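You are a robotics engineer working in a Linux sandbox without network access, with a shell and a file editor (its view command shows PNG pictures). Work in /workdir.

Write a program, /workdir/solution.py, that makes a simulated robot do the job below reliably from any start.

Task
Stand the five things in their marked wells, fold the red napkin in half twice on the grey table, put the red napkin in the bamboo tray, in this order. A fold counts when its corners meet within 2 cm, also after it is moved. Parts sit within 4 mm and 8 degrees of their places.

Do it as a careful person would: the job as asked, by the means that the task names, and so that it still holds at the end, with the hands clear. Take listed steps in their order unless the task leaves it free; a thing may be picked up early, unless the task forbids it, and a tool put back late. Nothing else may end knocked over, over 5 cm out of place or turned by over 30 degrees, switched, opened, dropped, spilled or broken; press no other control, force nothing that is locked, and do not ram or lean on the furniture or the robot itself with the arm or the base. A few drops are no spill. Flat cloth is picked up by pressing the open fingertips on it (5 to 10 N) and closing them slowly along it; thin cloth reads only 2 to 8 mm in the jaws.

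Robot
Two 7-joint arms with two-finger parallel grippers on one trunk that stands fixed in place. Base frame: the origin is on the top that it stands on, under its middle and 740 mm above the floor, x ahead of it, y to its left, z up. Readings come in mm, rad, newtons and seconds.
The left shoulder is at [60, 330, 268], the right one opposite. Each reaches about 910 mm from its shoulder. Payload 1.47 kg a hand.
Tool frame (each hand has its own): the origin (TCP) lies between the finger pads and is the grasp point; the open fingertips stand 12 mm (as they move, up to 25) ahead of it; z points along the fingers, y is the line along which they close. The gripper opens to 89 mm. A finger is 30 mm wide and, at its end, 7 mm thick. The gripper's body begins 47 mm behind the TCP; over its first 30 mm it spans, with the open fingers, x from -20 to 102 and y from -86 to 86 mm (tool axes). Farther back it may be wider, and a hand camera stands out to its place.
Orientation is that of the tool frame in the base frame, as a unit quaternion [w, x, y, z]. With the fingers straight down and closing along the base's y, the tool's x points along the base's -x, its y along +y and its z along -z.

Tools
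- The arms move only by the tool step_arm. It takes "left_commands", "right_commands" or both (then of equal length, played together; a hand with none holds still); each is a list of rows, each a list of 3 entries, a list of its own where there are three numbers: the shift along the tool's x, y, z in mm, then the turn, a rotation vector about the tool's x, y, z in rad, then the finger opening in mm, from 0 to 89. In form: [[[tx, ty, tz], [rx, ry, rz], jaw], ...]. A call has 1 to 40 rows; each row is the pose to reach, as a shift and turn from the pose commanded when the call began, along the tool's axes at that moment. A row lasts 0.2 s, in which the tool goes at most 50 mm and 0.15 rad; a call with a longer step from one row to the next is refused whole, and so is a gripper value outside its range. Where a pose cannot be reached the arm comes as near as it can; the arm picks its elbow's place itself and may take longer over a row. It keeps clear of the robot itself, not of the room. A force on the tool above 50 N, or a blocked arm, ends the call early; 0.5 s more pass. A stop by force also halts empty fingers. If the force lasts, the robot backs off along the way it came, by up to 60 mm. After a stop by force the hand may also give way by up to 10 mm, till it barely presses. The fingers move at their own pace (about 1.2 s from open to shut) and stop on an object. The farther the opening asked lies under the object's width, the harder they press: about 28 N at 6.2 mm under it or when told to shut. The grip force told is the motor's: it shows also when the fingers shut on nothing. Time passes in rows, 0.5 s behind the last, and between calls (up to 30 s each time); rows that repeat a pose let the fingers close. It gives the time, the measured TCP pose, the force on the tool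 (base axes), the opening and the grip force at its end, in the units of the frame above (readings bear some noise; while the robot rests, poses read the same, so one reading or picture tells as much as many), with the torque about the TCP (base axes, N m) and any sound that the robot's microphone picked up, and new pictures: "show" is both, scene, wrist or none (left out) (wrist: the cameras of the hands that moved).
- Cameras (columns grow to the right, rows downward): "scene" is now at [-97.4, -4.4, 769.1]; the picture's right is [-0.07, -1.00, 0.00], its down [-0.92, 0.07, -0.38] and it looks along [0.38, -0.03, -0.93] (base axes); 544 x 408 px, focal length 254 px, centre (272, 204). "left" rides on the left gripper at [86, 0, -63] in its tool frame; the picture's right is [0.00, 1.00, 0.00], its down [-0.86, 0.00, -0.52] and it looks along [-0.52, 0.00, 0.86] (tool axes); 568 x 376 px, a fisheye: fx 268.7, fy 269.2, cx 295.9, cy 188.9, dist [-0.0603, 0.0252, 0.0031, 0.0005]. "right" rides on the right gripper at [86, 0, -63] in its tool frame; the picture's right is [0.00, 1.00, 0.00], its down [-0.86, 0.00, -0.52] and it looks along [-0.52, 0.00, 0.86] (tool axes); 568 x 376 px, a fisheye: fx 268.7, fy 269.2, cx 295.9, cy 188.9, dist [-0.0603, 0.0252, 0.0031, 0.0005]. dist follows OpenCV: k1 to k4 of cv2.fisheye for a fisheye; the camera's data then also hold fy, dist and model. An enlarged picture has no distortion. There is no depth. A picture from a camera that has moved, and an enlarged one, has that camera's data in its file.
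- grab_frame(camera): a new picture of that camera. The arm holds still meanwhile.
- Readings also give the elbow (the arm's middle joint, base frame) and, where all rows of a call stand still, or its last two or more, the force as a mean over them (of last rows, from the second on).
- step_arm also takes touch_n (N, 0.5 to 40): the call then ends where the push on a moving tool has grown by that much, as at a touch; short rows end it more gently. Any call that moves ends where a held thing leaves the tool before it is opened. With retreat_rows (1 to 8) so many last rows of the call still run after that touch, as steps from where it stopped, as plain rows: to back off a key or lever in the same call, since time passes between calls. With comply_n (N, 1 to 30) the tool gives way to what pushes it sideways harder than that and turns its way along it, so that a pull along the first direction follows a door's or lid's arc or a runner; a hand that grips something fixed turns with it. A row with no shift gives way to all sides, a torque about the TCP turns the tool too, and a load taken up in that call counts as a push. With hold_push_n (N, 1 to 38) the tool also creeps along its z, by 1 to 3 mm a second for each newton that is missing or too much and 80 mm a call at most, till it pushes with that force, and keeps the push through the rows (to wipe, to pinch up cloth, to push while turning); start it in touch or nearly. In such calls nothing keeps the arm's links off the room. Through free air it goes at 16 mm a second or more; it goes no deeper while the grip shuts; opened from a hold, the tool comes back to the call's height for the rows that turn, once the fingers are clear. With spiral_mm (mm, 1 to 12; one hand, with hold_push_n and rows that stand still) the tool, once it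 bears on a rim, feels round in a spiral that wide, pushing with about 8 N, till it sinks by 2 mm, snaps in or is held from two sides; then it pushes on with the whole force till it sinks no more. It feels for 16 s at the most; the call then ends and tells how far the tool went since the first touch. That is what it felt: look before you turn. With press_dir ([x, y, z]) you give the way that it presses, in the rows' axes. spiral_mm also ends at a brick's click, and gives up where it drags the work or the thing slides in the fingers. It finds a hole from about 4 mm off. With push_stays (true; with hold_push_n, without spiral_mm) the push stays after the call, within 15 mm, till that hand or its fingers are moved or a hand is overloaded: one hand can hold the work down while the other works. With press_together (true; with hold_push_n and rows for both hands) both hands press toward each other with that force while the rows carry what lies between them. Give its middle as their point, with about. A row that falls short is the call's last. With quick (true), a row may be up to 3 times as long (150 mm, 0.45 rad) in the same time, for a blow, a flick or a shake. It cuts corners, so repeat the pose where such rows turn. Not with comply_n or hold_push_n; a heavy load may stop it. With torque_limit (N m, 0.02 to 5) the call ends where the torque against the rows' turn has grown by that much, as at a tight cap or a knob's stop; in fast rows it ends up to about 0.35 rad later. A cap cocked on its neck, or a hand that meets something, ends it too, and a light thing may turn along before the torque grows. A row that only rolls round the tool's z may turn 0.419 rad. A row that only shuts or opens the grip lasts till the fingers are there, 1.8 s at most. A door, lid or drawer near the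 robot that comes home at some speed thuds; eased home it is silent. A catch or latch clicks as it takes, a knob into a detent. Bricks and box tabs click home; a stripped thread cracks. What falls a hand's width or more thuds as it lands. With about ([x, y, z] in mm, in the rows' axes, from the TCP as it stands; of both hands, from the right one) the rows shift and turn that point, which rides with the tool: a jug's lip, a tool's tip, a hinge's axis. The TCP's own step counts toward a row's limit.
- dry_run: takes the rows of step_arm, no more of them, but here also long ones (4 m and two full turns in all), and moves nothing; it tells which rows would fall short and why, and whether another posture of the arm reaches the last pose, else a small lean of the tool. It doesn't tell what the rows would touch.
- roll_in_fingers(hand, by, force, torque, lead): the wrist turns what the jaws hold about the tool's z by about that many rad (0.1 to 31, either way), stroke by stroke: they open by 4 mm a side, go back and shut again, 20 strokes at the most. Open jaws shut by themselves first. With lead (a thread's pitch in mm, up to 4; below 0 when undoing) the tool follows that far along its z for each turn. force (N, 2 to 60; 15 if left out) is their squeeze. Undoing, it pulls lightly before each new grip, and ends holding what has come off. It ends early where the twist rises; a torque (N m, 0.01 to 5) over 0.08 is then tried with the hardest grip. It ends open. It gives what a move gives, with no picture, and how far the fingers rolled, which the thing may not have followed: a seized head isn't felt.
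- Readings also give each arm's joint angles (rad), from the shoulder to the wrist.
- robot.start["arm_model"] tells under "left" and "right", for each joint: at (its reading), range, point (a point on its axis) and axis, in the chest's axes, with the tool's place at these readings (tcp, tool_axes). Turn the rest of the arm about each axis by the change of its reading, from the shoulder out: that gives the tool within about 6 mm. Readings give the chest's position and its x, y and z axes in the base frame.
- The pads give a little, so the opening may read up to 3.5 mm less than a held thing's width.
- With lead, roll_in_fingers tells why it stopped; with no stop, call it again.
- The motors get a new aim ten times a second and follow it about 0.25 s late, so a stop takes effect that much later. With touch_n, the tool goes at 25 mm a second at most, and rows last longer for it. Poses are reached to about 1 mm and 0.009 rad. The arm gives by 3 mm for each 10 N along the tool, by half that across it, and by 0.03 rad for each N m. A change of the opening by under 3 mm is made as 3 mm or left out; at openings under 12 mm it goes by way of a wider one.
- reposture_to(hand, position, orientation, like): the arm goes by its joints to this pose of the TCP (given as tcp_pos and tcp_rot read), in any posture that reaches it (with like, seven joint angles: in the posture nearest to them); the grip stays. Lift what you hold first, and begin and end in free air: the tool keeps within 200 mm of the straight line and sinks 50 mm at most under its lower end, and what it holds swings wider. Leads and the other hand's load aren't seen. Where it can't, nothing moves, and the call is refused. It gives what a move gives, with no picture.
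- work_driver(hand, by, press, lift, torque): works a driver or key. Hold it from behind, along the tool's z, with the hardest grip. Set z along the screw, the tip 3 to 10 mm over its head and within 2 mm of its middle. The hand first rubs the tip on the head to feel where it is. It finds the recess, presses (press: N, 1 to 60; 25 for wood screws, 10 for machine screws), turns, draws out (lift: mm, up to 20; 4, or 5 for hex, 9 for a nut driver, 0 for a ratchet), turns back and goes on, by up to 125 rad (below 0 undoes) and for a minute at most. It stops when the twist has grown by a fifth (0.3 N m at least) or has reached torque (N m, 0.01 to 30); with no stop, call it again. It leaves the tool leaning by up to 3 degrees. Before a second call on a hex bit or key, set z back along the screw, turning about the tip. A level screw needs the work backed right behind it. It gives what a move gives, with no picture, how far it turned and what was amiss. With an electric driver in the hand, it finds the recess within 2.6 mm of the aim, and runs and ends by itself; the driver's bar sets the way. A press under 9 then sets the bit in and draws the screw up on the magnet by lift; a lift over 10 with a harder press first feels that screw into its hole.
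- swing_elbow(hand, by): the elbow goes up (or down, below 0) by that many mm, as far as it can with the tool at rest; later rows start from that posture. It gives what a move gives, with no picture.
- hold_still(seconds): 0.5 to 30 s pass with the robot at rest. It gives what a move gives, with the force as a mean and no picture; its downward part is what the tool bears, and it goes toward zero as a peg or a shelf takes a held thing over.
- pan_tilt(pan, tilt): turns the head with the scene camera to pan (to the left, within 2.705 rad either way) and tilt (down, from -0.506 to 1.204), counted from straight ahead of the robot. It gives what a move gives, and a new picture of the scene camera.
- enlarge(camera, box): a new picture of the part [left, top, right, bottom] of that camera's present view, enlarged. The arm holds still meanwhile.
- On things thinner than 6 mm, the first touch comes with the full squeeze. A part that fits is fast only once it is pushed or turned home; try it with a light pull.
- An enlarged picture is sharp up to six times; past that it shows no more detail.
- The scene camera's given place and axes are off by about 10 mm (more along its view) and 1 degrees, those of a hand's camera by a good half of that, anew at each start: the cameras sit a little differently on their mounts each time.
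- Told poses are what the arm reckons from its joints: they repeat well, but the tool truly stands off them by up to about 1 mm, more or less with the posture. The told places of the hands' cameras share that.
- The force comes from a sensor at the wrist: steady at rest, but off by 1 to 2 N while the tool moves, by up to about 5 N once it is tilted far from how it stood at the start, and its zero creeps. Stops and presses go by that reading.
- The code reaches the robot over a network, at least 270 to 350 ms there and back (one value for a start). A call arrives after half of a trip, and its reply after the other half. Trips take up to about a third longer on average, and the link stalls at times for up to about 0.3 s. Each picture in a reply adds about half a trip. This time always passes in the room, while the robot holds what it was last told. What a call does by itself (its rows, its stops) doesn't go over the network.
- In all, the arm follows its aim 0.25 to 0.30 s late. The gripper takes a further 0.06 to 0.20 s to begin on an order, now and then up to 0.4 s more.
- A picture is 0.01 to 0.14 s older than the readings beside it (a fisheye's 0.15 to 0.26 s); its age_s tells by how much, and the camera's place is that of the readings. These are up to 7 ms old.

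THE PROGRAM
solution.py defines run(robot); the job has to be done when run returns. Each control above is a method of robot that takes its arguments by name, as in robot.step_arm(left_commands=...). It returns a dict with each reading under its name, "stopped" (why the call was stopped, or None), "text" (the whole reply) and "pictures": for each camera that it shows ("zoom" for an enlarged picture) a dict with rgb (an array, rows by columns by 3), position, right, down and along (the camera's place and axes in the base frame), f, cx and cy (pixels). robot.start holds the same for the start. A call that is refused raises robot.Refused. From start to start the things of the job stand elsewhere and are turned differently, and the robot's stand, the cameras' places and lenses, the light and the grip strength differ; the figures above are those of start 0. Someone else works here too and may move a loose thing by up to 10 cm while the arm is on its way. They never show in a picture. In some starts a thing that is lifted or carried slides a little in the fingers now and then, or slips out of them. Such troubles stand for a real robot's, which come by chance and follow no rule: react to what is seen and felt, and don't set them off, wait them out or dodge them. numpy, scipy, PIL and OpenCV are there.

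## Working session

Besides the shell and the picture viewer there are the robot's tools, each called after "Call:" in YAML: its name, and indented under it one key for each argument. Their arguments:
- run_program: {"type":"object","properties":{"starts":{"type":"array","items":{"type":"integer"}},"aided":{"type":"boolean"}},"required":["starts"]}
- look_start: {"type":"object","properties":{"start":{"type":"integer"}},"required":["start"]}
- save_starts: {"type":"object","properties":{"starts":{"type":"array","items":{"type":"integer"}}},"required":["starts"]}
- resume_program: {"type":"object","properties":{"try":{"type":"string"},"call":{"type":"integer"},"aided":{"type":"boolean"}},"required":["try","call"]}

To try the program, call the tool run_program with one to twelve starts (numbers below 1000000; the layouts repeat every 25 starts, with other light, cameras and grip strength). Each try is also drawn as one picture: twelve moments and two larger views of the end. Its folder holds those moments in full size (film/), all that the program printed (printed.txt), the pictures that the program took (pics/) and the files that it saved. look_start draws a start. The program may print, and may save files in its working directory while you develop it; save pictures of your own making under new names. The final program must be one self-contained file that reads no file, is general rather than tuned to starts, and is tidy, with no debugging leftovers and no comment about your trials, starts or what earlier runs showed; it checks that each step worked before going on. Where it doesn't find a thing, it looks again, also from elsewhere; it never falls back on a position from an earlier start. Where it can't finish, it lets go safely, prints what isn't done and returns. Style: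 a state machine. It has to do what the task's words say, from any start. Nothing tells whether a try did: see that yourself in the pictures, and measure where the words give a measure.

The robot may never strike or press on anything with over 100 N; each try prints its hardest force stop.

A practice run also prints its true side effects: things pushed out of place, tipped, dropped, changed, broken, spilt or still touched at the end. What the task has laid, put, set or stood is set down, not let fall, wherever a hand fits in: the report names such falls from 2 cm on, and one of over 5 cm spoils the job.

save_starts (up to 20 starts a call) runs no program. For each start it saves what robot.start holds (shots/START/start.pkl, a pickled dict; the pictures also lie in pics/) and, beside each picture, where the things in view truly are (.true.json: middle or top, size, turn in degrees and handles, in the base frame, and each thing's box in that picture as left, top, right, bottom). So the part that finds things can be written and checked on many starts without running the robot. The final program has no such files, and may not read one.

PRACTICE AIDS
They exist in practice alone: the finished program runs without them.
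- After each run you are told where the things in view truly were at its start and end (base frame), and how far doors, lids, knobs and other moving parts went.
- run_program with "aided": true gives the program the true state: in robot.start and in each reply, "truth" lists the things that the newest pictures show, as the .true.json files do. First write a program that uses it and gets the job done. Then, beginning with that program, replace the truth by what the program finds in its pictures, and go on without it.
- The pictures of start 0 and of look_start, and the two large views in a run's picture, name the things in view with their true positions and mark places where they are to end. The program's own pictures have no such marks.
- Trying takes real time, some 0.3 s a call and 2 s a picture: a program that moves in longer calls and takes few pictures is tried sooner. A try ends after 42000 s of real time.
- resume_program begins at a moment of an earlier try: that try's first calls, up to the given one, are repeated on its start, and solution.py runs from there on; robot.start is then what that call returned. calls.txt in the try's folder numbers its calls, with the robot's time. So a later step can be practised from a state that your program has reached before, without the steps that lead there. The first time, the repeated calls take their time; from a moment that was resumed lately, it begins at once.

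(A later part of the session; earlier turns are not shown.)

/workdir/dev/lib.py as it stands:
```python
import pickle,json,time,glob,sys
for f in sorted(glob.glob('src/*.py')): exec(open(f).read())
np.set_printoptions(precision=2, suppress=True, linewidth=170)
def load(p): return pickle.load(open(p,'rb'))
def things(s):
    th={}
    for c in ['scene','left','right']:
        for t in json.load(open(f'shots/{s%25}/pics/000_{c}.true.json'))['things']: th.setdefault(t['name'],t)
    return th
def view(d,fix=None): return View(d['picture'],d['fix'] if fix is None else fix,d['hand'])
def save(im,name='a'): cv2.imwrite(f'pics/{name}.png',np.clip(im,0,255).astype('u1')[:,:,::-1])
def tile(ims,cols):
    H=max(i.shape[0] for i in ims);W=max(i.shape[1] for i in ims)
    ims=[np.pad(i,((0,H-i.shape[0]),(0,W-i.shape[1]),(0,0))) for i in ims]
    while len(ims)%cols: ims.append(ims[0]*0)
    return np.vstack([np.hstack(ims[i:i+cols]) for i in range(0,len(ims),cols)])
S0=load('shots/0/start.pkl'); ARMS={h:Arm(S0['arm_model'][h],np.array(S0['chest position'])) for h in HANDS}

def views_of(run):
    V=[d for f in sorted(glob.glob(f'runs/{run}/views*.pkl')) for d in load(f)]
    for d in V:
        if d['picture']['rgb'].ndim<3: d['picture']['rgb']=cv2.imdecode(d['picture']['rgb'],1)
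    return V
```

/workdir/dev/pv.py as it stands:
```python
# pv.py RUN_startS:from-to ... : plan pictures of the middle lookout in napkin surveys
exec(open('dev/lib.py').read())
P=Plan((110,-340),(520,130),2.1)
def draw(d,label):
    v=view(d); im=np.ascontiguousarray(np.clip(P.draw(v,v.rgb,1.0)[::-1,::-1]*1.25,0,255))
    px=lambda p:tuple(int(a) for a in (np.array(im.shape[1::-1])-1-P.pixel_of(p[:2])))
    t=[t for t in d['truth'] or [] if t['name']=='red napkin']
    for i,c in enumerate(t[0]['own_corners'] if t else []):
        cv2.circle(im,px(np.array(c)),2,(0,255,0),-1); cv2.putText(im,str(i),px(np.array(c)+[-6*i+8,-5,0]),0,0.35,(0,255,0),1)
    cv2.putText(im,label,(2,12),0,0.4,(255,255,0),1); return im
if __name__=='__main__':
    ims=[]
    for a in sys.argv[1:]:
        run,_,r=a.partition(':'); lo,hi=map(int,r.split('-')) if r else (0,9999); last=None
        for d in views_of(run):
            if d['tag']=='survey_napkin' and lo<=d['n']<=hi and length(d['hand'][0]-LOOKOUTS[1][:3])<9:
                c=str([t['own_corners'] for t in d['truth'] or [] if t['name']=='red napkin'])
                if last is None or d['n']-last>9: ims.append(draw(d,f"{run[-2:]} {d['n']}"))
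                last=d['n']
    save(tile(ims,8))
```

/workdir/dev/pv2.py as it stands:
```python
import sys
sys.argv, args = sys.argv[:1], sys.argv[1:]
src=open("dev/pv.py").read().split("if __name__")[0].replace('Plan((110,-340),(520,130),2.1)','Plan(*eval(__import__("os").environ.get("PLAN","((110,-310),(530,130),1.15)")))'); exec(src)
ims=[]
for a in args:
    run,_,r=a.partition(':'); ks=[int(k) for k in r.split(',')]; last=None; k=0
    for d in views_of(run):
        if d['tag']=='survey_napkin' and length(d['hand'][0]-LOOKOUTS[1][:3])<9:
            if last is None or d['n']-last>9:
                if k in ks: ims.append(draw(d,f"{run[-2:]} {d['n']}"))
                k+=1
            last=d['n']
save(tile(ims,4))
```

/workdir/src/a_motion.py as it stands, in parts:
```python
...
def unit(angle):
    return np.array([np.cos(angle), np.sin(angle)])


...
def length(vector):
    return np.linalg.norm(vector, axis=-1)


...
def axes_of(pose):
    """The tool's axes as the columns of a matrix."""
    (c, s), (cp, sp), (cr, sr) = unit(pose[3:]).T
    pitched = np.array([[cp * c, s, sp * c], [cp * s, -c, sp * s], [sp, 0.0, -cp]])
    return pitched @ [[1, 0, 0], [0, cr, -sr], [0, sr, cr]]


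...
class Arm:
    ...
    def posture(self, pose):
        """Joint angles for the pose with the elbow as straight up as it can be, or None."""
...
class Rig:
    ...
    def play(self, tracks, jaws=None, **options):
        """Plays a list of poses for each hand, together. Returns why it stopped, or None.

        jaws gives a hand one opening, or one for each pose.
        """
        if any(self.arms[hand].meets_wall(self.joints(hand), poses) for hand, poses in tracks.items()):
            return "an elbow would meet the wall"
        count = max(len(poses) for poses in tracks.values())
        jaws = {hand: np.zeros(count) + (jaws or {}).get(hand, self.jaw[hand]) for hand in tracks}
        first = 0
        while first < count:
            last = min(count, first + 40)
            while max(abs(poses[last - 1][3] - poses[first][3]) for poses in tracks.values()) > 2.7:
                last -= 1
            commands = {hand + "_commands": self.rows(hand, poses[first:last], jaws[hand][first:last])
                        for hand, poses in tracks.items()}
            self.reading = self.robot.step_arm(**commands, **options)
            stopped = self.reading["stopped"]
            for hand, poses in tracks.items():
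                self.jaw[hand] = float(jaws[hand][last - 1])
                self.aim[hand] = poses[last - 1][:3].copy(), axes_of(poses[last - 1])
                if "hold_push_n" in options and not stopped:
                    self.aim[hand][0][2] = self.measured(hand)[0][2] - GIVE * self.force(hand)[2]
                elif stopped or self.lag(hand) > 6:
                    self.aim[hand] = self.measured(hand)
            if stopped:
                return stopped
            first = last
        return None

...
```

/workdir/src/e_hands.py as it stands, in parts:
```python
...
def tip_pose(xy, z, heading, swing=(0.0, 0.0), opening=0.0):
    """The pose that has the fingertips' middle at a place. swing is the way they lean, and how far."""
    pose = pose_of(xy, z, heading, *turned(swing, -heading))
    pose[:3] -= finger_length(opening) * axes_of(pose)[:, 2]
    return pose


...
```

View /workdir/pics/a.png

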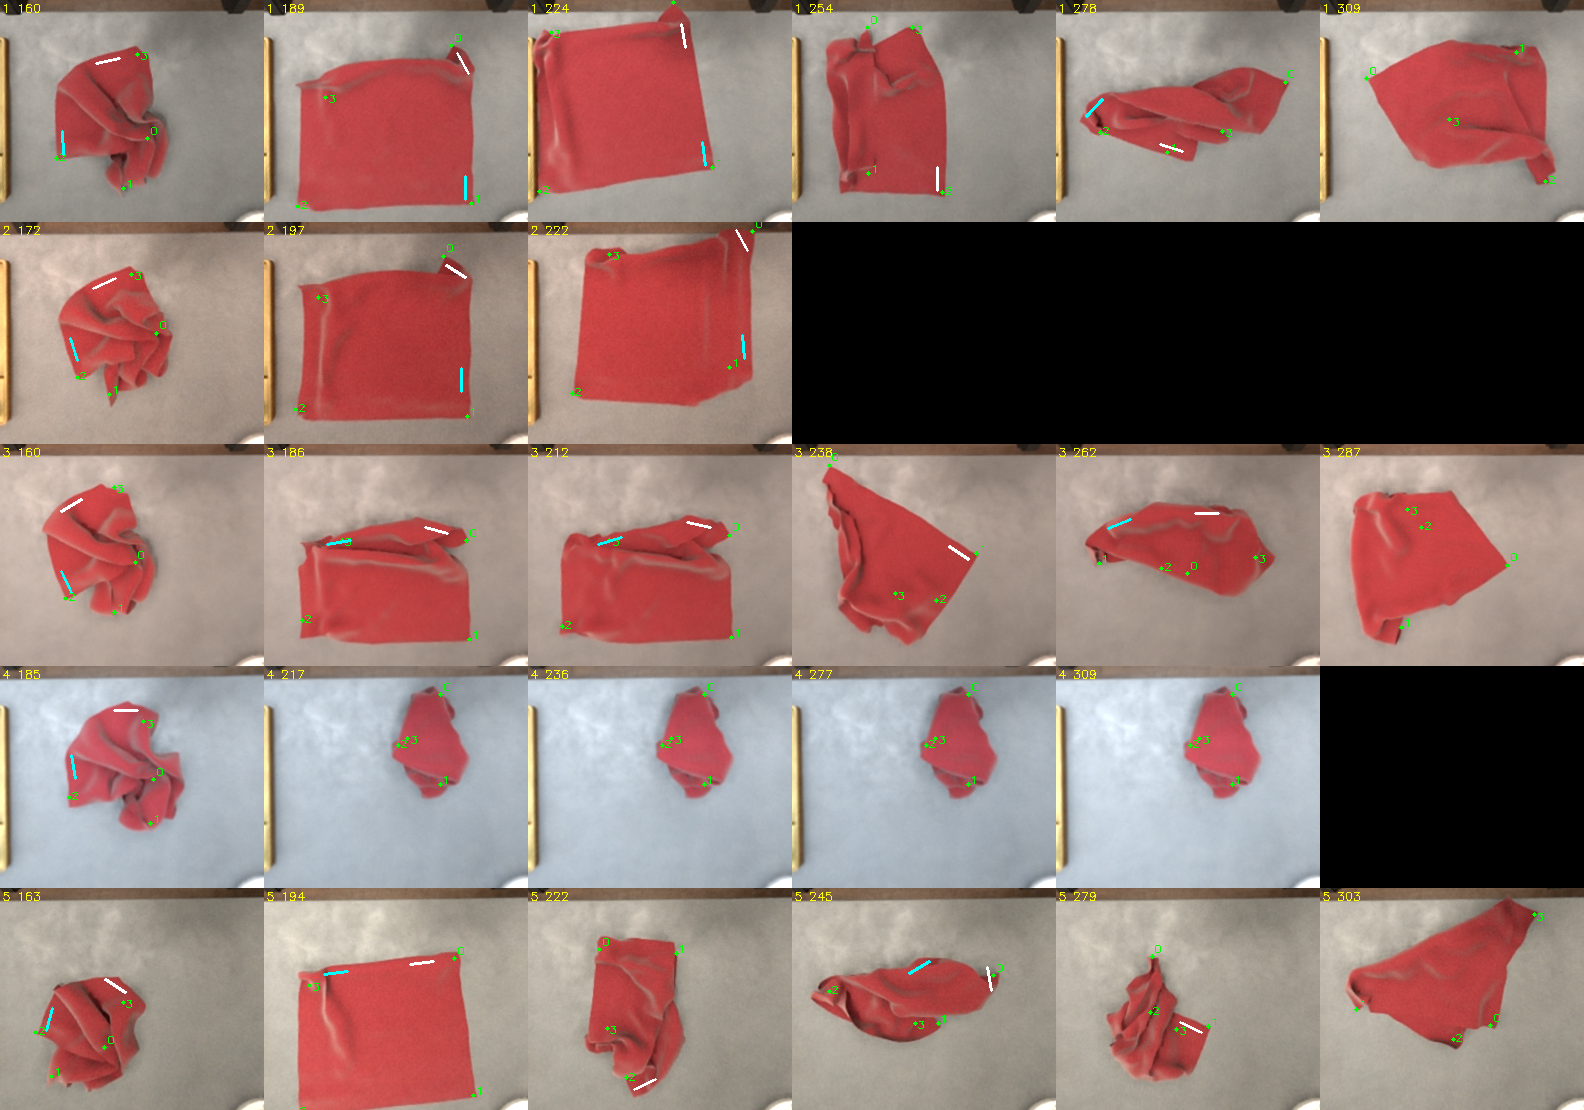

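```bash
cd /workdir; python3 dev/pv3.py 057 6 7 8 11 13; for s in 1 4 5 6 7 8 11; do echo "== $s"; grep -n -B0 -A1 "fell short\|falls short\|> " runs/057_start$s/calls.log | grep -v dry_run | grep -i "short\|could not\|cannot" | cut -c1-260 | head -3; done
```

```text
== 1
174:      > left hand would fall short: row 13 (row 13: the arm would meet the robot's body; short by 9.0 mm and 0.0 rad; another posture of the arm reaches the last pose)
206:      > left hand would fall short: row 13 (row 13: the arm would meet the other arm; short by 16.0 mm and 0.0 rad; no clear posture reaches the last pose from here; it does with the tool turned by [0.0, 0.262, 0.0] rad about the base axes)
211:      > left hand would fall short: row 13 (row 13: the arm would meet the other arm; short by 8.0 mm and 0.0 rad; another posture of the arm reaches the last pose)
== 4
217:      > left hand out of reach, approached as far as the arm can: row 4 (row 4: the arm would meet the other arm; short by 10.0 mm and 0.035 rad)
219:      > left hand out of reach, approached as far as the arm can: row 5 (row 5: the arm would meet the other arm; short by 13.0 mm and 0.035 rad)
260:      > right hand would fall short: row 7, 8 (row 7: the arm would meet the robot's body; short by 48.0 mm and 1.379 rad; another posture of the arm reaches the last pose)
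== 5
== 6
280:      > right hand would fall short: row 8, 9, 10, 11, 12, 13 (row 8: joint 1, 7 at its end (1 is at the shoulder); short by 14.0 mm and 0.052 rad; another posture of the arm reaches the last pose)
285:      > right hand would fall short: row 8, 9, 10, 11, 12, 13 (row 8: joint 1, 7 at its end (1 is at the shoulder); short by 17.0 mm and 0.07 rad; another posture of the arm reaches the last pose)
== 7
206:      > left hand would fall short: row 12 (row 12: the arm would meet the other arm; short by 23.0 mm and 0.0 rad; no clear posture reaches the last pose from here)
== 8
202:      > left hand would fall short: row 13 (row 13: the arm would meet the other arm; short by 9.0 mm and 0.0 rad; another posture of the arm reaches the last pose)
220:      > left hand out of reach, approached as far as the arm can: row 4 (row 4: the arm would meet the other arm; short by 20.0 mm and 0.087 rad)
297:      > left hand would fall short: row 7 (row 7: the arm would meet the other arm; short by 18.0 mm and 0.035 rad; another posture of the arm reaches the last pose)
== 11
175:      > left hand would fall short: row 10, 11 (row 10: the arm would meet the other arm; short by 12.0 mm and 0.052 rad; another posture of the arm reaches the last pose)
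180:      > left hand would fall short: row 10, 11 (row 10: the arm would meet the other arm; short by 28.0 mm and 0.105 rad; another posture of the arm reaches the last pose)
271:      > left hand would fall short: row 13 (row 13: the arm would meet the robot's body; short by 10.0 mm and 0.035 rad; no clear posture reaches the last pose from here)
```

View /workdir/pics/a.png

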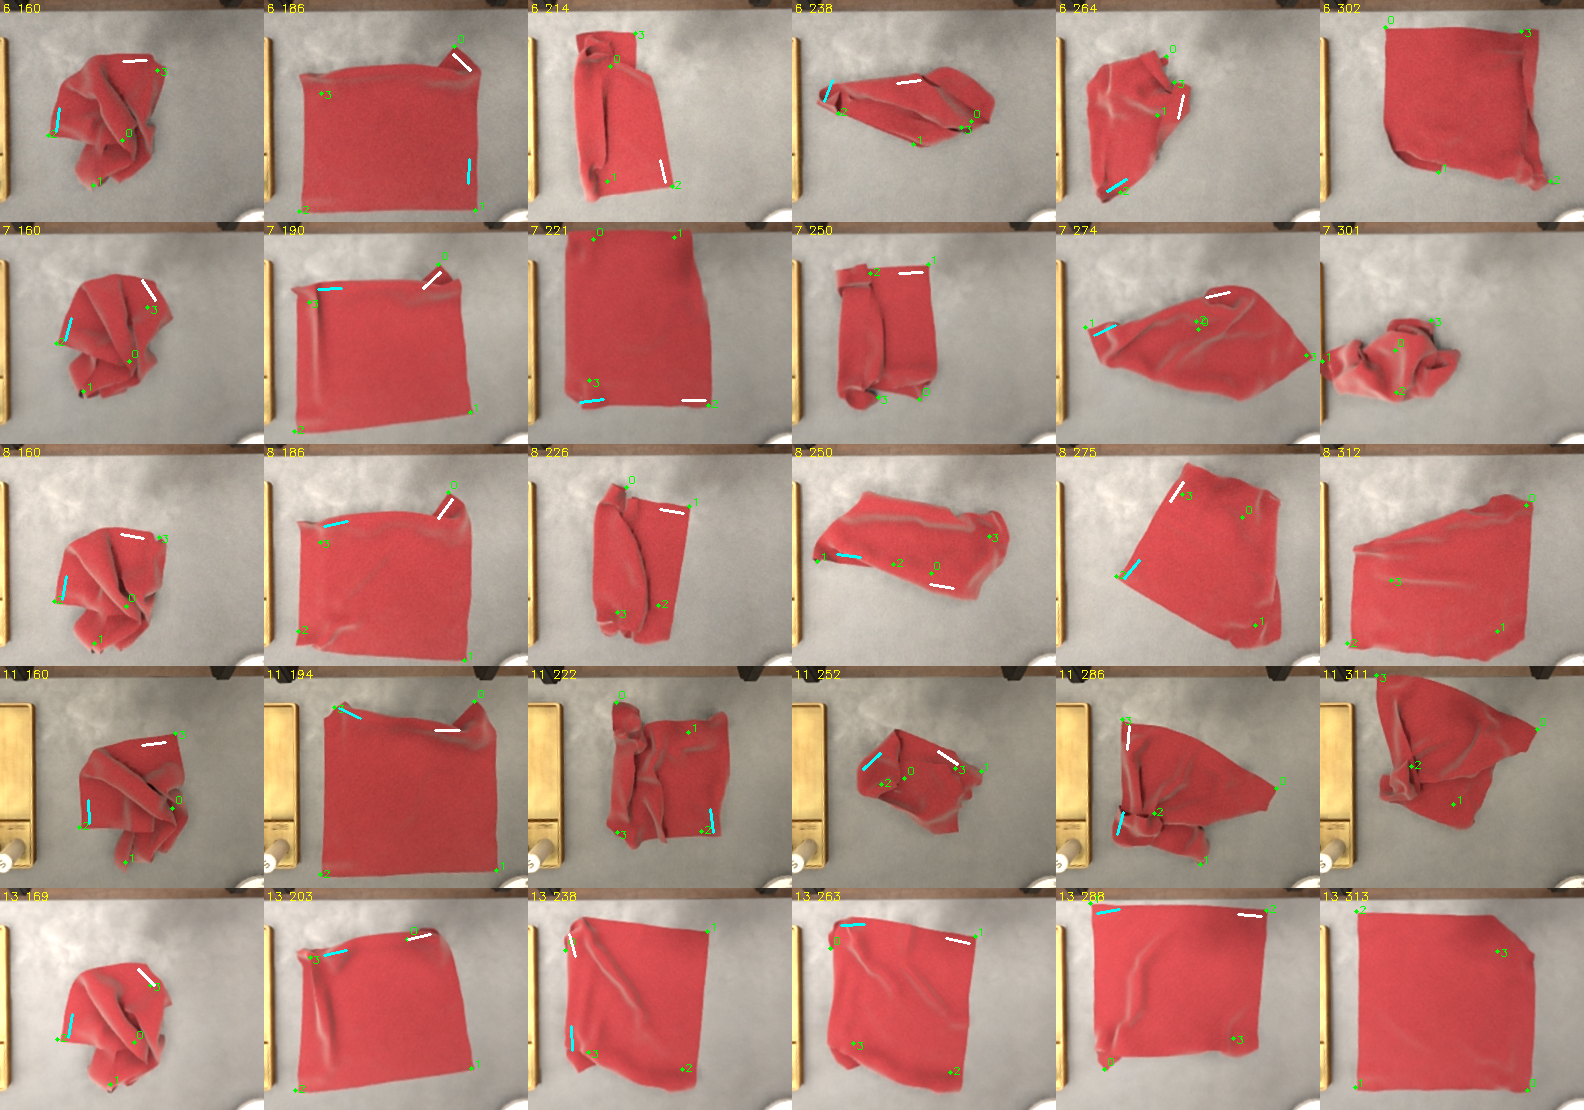

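```bash
cd /workdir; show(){ awk -v a=$2 -v b=$3 '/^[0-9]+ /{n=$1} n>=a&&n<=b' runs/057_start$1/calls.log | sed -e 's/step_arm //; s/_commands//g; s/real [0-9]* //; s/gf [0-9.]*//g' | cut -c1-250; echo; }; show 1 233 238; show 5 203 207; show 6 195 199; show 7 231 235; show 11 203 207; show 4 196 201; show 2 241 250
```

```text
233 hold_still {'seconds': 0.5} t=525.3  None
234 grab_frame {'camera': 'right'} real 2361
235 {'left': 5, 'right': 5} t=527.9 |l [227.6, -175.3, 33.6] F[0.5, 0.5, 0.3] gap 44.0  |r [452.2, -135.3, 33.5] F[-0.3, 0.1, 1.0] gap 44.0  None
236 {'left': 21, 'right': 21, 'hold_push_n': 6.0} t=541.0 |l [238.6, -174.7, 26.4] F[11.8, 3.2, 7.1] gap 1.9  |r [445.6, -136.4, 26.1] F[-12.1, -1.6, 6.6] gap 3.0  None
237 {'left': 1, 'right': 1} t=542.2 |l [237.0, -172.8, 36.2] F[11.6, 2.1, 0.1] gap 1.9  |r [444.0, -136.8, 37.2] F[-11.7, -1.7, 0.9] gap 3.0  None
238 {'left': 16, 'right': 16} t=546.3 |l [167.8, 94.3, 352.1] F[13.4, -0.1, 0.0] gap 1.9  |r [374.0, 103.7, 353.6] F[-13.2, -0.2, 0.5] gap 1.9  None

203 grab_frame {'camera': 'right'} real 1891
204 {'left': 5, 'right': 5} t=409.5 |l [359.5, 22.4, 33.9] F[0.7, 0.1, -0.4] gap 43.5  |r [376.6, -141.1, 33.8] F[-0.5, 0.0, 0.9] gap 44.4  None
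205 {'left': 21, 'right': 21, 'hold_push_n': 6.0} t=418.0 |l [361.3, 11.9, 27.3] F[1.3, -13.4, 7.8] gap 2.4  |r [378.5, -132.4, 26.7] F[-2.7, 14.0, 6.1] gap 2.4  None
206 {'left': 1, 'right': 1} t=419.1 |l [360.2, 12.6, 37.6] F[2.5, -16.4, -0.3] gap 2.4  |r [376.9, -132.4, 38.1] F[-2.1, 16.1, 0.8] gap 2.4  None
207 {'left': 20, 'right': 20} t=424.0 |l [239.8, -261.3, 339.6] F[9.0, -0.5, 0.0] gap 2.4  |r [382.0, -274.0, 349.4] F[-8.9, 0.3, 0.2] gap 2.0  None

195 grab_frame {'camera': 'right'} real 1581
196 {'left': 5, 'right': 5} t=397.0 |l [194.1, -230.4, 33.9] F[0.0, -0.1, -0.3] gap 43.5  |r [401.5, -218.9, 35.4] F[0.0, 0.4, 0.7] gap 44.4  None
197 {'left': 21, 'right': 21, 'hold_push_n': 6.0} t=405.9 |l [198.0, -231.6, 26.0] F[3.8, 1.0, 6.5] gap 1.5  |r [400.6, -218.8, 26.1] F[-3.3, 0.4, 5.9] gap 2.0  None
198 {'left': 1, 'right': 1} t=406.9 |l [197.4, -229.1, 34.6] F[3.6, 0.7, -0.2] gap 1.5  |r [399.0, -218.9, 36.8] F[-3.5, 0.2, 0.5] gap 2.0  None
199 {'left': 17, 'right': 17} t=411.2 |l [250.0, 102.5, 348.2] F[7.1, 0.9, -0.5] gap 1.5  |r [437.7, 102.1, 348.2] F[-7.2, -0.3, 0.1] gap 2.0  None

231 grab_frame {'camera': 'right'} real 2372
232 {'left': 5, 'right': 5} t=487.0 |l [180.2, 37.8, 33.3] F[0.1, 0.2, 0.3] gap 44.1  |r [181.5, -156.3, 33.4] F[0.1, 0.0, 0.2] gap 43.5  None
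233 {'left': 21, 'right': 21, 'hold_push_n': 6.0} t=495.6 |l [181.9, 28.4, 27.0] F[0.1, -13.0, 4.6] gap 2.1  |r [185.4, -148.3, 26.9] F[-0.6, 13.7, 3.0] gap 2.1  None
234 {'left': 1, 'right': 1} t=496.8 |l [181.1, 28.5, 39.1] F[0.2, -15.2, 0.3] gap 2.1  |r [184.7, -148.6, 39.8] F[-0.4, 14.9, -0.2] gap 2.1  None
235 {'left': 21, 'right': 21} t=501.8 |l [278.7, 103.3, 347.4] F[9.4, -0.3, -0.5] gap 2.1  |r [449.5, 100.4, 335.8] F[-9.1, 0.7, 0.5] gap 2.1  None

203 grab_frame {'camera': 'right'} real 1573
204 {'left': 5, 'right': 5} t=405.2 |l [429.6, -2.9, 33.6] F[0.3, -1.0, -0.3] gap 43.6  |r [396.5, -189.7, 33.2] F[0.5, 0.8, -0.1] gap 43.9  None
205 {'left': 21, 'right': 21, 'hold_push_n': 6.0} t=413.3 |l [429.7, -8.3, 26.6] F[-1.2, -7.5, 5.7] gap 2.0  |r [398.7, -185.0, 27.5] F[1.0, 7.6, 5.1] gap 3.3  None
206 {'left': 1, 'right': 1} t=414.3 |l [428.2, -8.3, 36.9] F[-1.0, -9.4, -0.3] gap 2.0  |r [397.0, -185.6, 38.3] F[1.6, 9.7, -0.1] gap 3.3  None
207 {'left': 24, 'right': 24} t=420.0 |l [220.9, -304.5, 344.0] F[2.0, -1.0, 1.2] gap 1.7  |r [396.4, -316.5, 347.4] F[-2.2, 0.8, -0.7] gap 3.3  None

196 {'left': 21, 'right': 21, 'hold_push_n': 6.0} t=361.8 |l [329.8, 18.5, 26.2] F[2.4, -2.5, 5.8] gap 2.0  |r [435.7, -77.2, 25.8] F[-2.2, 1.7, 6.0] gap 4.4  None
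197 {'left': 1, 'right': 1} t=363.4 |l [327.1, 20.8, 35.5] F[2.0, -1.9, -0.4] gap 2.0  |r [435.3, -78.5, 36.5] F[-1.8, 2.0, 0.2] gap 2.0  None
198 {'left': 19, 'right': 19} t=368.1 |l [234.6, -264.9, 345.3] F[3.1, -0.2, -0.7] gap 2.0  |r [376.3, -272.0, 349.4] F[-3.1, 0.6, 0.0] gap 2.0  None
199 {'left': 7, 'right': 7, 'touch_n': 2.5} t=369.5 |l [235.1, -264.5, 344.2] F[3.2, -0.4, -0.3] gap 2.0  |r [377.4, -273.0, 348.6] F[-3.1, 0.5, 0.1] gap 2.0  stopped in row 3 (left hand): the force on the tool changed by as much as was asked; the co
      > stopped in row 3 (left hand): the force on the tool changed by as much as was asked; the commanded pose now lies on the row's line, as far along as the tool got
200 {'left': 1, 'right': 1} t=370.5 |l [236.8, -264.3, 349.4] F[1.6, -0.3, -0.5] gap 2.0  |r [376.2, -270.8, 351.5] F[-1.4, 0.2, -0.1] gap 2.0  None
201 {'left': 16, 'right': 16} t=372.6 |l [239.2, -209.6, 302.8] F[1.8, -0.4, -0.7] gap 2.0  |r [377.4, -200.7, 298.8] F[-1.7, 0.2, 0.3] gap 2.0  None
      > left hand out of reach, approached as far as the arm can: row 4 (row 4: the arm would meet the other arm; short by 10.0 mm and 0.035 rad)

241 {'left': 1, 'right': 1} t=491.0 |l [218.6, 99.0, 350.7] F[0.4, 0.2, -0.5] gap 1.9  |r [398.7, 96.5, 349.8] F[0.1, -0.4, -0.3] gap 1.9  None
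242 {'left': 16, 'right': 16} t=495.9 |l [215.6, -245.2, 39.0] F[0.4, 0.0, -0.3] gap 1.9  |r [399.5, -247.6, 39.4] F[-0.3, -0.5, -0.4] gap 1.9  None
243 {'left': 24, 'right': 24, 'hold_push_n': 4} t=501.7 |l [186.7, -246.0, 23.3] F[1.5, -0.4, 3.3] gap 56.4  |r [428.9, -247.7, 22.9] F[-1.7, -0.7, 5.6] gap 56.4  None
244 {'left': 5, 'right': 5} t=503.6 |l [186.2, -244.8, 168.4] F[0.0, 0.2, -0.8] gap 55.6  |r [427.8, -248.4, 170.2] F[0.0, -0.3, -0.2] gap 55.9  None
245 {'left': 1} t=505.3 |l [186.6, -245.3, 168.7] F[0.1, -0.2, -0.1] gap 70.0  None
246 {'right': 1} t=506.8 |r [428.1, -248.2, 170.1] F[-0.1, -0.3, -0.5] gap 70.0  None
247 {'left': 1, 'right': 1} t=507.9 |l [186.6, -245.3, 168.6] F[0.2, -0.2, -0.2] gap 70.0  |r [428.2, -248.2, 170.1] F[0.0, -0.2, -0.4] gap 70.0  None
248 reposture_to {'hand': 'left', 'position': [363.36861929297004, 640.1729234450492, 263.41484105275595]} t=511.1 |l [361.4, 640.4, 263.1] F[0.2, 0.2, -0.1] gap 70.0  None
249 {'right': 12} t=515.2 |r [325.2, 96.9, 314.5] F[-0.3, -0.3, -0.2] gap 88.8  None
250 hold_still {'seconds': 0.5} t=516.5  None
```

```bash
cd /workdir; PLAN="((110,-310),(530,140),1.15)" python3 dev/pv2.py 057_start3:1 057_start8:1 057_start1:1,2 057_start2:2 057_start13:1,5 057_start5:1; grep -A12 "tray does not" runs/057_start2/log.txt | head -8; grep -h "found no" runs/057_start*/log.txt
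```

```text
Trouble: the tray does not show
STATE recover 540.4 call 266
STATE locate_tray 544.2 call 268
Trouble: the tray does not show
STATE recover 569.2 call 286
STATE locate_tray 570.8 call 287
Trouble: the tray does not show
STATE recover 597.9 call 305
Trouble: the left arm cannot change its posture: it found no way there; nothing moved
Trouble: the left arm cannot change its posture: it found no way there; nothing moved
```

View /workdir/pics/a.png

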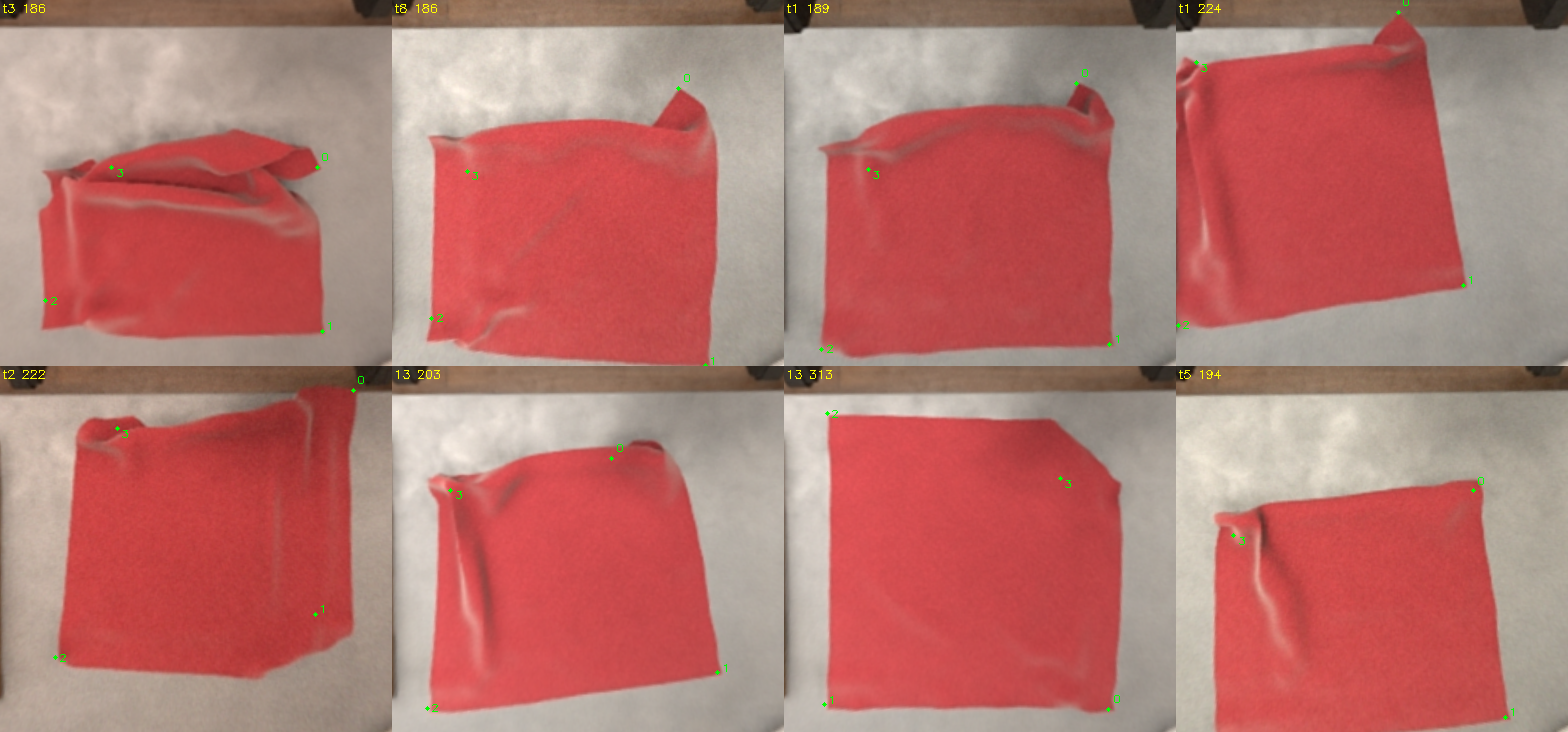

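```bash
cd /workdir; for s in 1 2 3 5 6 7 8 11 13; do echo -n "$s "; grep -m3 -h "   pinch \|   pinched\|   feel .*(.*(" runs/057_start$s/log.txt | tr -d '\n' | sed -e "s/'corner',//g; s/   */ /g" | cut -c1-300; echo; done; cat > dev/t29.py <<'E'
exec(open('dev/lib.py').read())
a=ARMS['right']; print(a.low,a.high)
for z in (3,40,100,150,330):
    out=[]
    for pitch in (0,0.15,0.3,0.45):
        for r in range(100,400,4):
            xy=a.foot+r*unit(0.7); p=tip_pose(xy,z,0.0,(-pitch,0))
            j=a.posture(p)
            if j is not None: out.append((pitch,r,int(length(p[:2]-247*axes_of(p)[:2,2]-a.foot)),j.round(1)[[3,5]].tolist())); break
    print(z,out)
E
python3 dev/t29.py
```

```text
1  pinch rough {'left': ([248.0, 40.0], 1.6, 2, 32), 'right': ([404.0, -45.0], 6.5, 3, 59)} pinched [3.0, 1.9] feel True [([171.4, -263.6, 347.2], -2.1, [1.5, 0.4, 0.0]), ([362.2, -272.6, 349.2], -1.3, [-1.5, 0.0, 0.5])]

2  pinch rough {'left': ([278.0, 19.0], -1.3, 2, 54), 'right': ([403.0, -39.0], 6.7, 3, 55)} pinched [1.9, 1.9] feel True [([219.5, -262.5, 348.6], -0.3, [2.5, -0.3, -0.3]), ([397.0, -271.4, 349.4], -1.1, [-2.1, -0.2, -0.1])]

3  pinch rough {'left': ([258.0, 33.0], 2.0, 2, 32), 'right': ([403.0, 24.0], 3.7, 3, 88)} pinched [2.0, 2.0] feel True [([172.2, -263.0, 347.5], -1.8, [1.4, -0.4, -0.1]), ([333.9, -271.6, 348.1], -2.1, [-2.3, 0.0, 0.6])]

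5  pinch rough {'left': ([270.0, 65.0], 1.3, 2, 37), 'right': ([333.0, -60.0], 5.7, 3, 34)} pinched [2.0, 2.4] feel False [([151.1, -262.8, 348.9], -0.4, [0.4, 0.3, -0.6]), ([355.9, -272.4, 349.1], -1.1, [-0.4, -0.1, 0.7])]

6  pinch rough {'left': ([291.0, 49.0], -1.7, 2, 35), 'right': ([404.0, -96.0], 6.3, 3, 48)} pinched [2.0, 2.0] feel True [([165.7, -264.1, 347.5], -1.7, [1.5, 0.4, 0.0]), ([373.8, -272.3, 349.5], -1.0, [-1.4, 0.2, 0.6])]

7  pinch rough {'left': ([316.0, 29.0], 1.3, 2, 36), 'right': ([390.0, -124.0], 5.3, 3, 33)} pinched [2.1, 2.1] feel True [([167.0, -262.7, 348.2], -1.0, [1.5, 0.3, 0.0]), ([391.8, -272.9, 349.5], -1.0, [-1.7, -0.6, 0.1])]

8  pinch rough {'left': ([247.0, 38.0], 1.4, 2, 32), 'right': ([344.0, -92.0], 6.1, 3, 51)} pinched [1.9, 1.9] feel True [([159.1, -263.2, 348.1], -1.1, [1.7, 0.7, -0.7]), ([368.4, -272.3, 349.3], -1.1, [-1.4, 0.0, 0.4])]

11  pinch rough {'left': ([243.0, -9.0], 1.6, 2, 34), 'right': ([372.0, -133.0], 6.4, 3, 46)} pinched [2.3, 2.3] feel True [([163.4, -303.6, 346.1], -1.6, [0.4, -0.5, 0.9]), ([389.1, -318.7, 348.8], -1.7, [-0.8, 0.8, -0.6])]

13  pinch rough {'left': ([257.0, 26.0], 1.4, 2, 35), 'right': ([350.0, -119.0], 5.5, 3, 17)} pinched [2.4, 2.8] feel True [([178.2, -263.7, 348.4], -0.7, [2.8, 0.1, -0.3]), ([386.3, -272.9, 347.2], -3.3, [-1.7, 0.0, -0.2])]

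[-3.05 -2.02 -3.05 -0.05 -3.05 -1.66 -3.05] [3.05 2.06 3.05 3.16 3.05 3.11 3.05]
3 [(0, 188, 188, [3.1, 1.6]), (0.15, 176, 208, [3.1, 0.8]), (0.3, 140, 207, [3.1, 0.9]), (0.45, 100, 204, [3.1, 1.1])]
40 [(0, 180, 180, [3.1, 1.8]), (0.15, 180, 212, [3.1, 0.9]), (0.3, 144, 211, [3.1, 1.0]), (0.45, 104, 208, [3.1, 1.1])]
100 [(0, 136, 136, [3.1, 2.0]), (0.15, 196, 228, [3.0, 1.1]), (0.3, 172, 238, [2.9, 1.2]), (0.45, 136, 238, [2.9, 1.3])]
150 [(0, 224, 224, [2.9, 1.1]), (0.15, 212, 244, [2.8, 1.2]), (0.3, 188, 254, [2.8, 1.3]), (0.45, 156, 257, [2.8, 1.5])]
330 [(0, 216, 216, [2.4, 1.7]), (0.15, 208, 240, [2.3, 1.7]), (0.3, 192, 258, [2.3, 1.9]), (0.45, 164, 265, [2.3, 2.0])]
```

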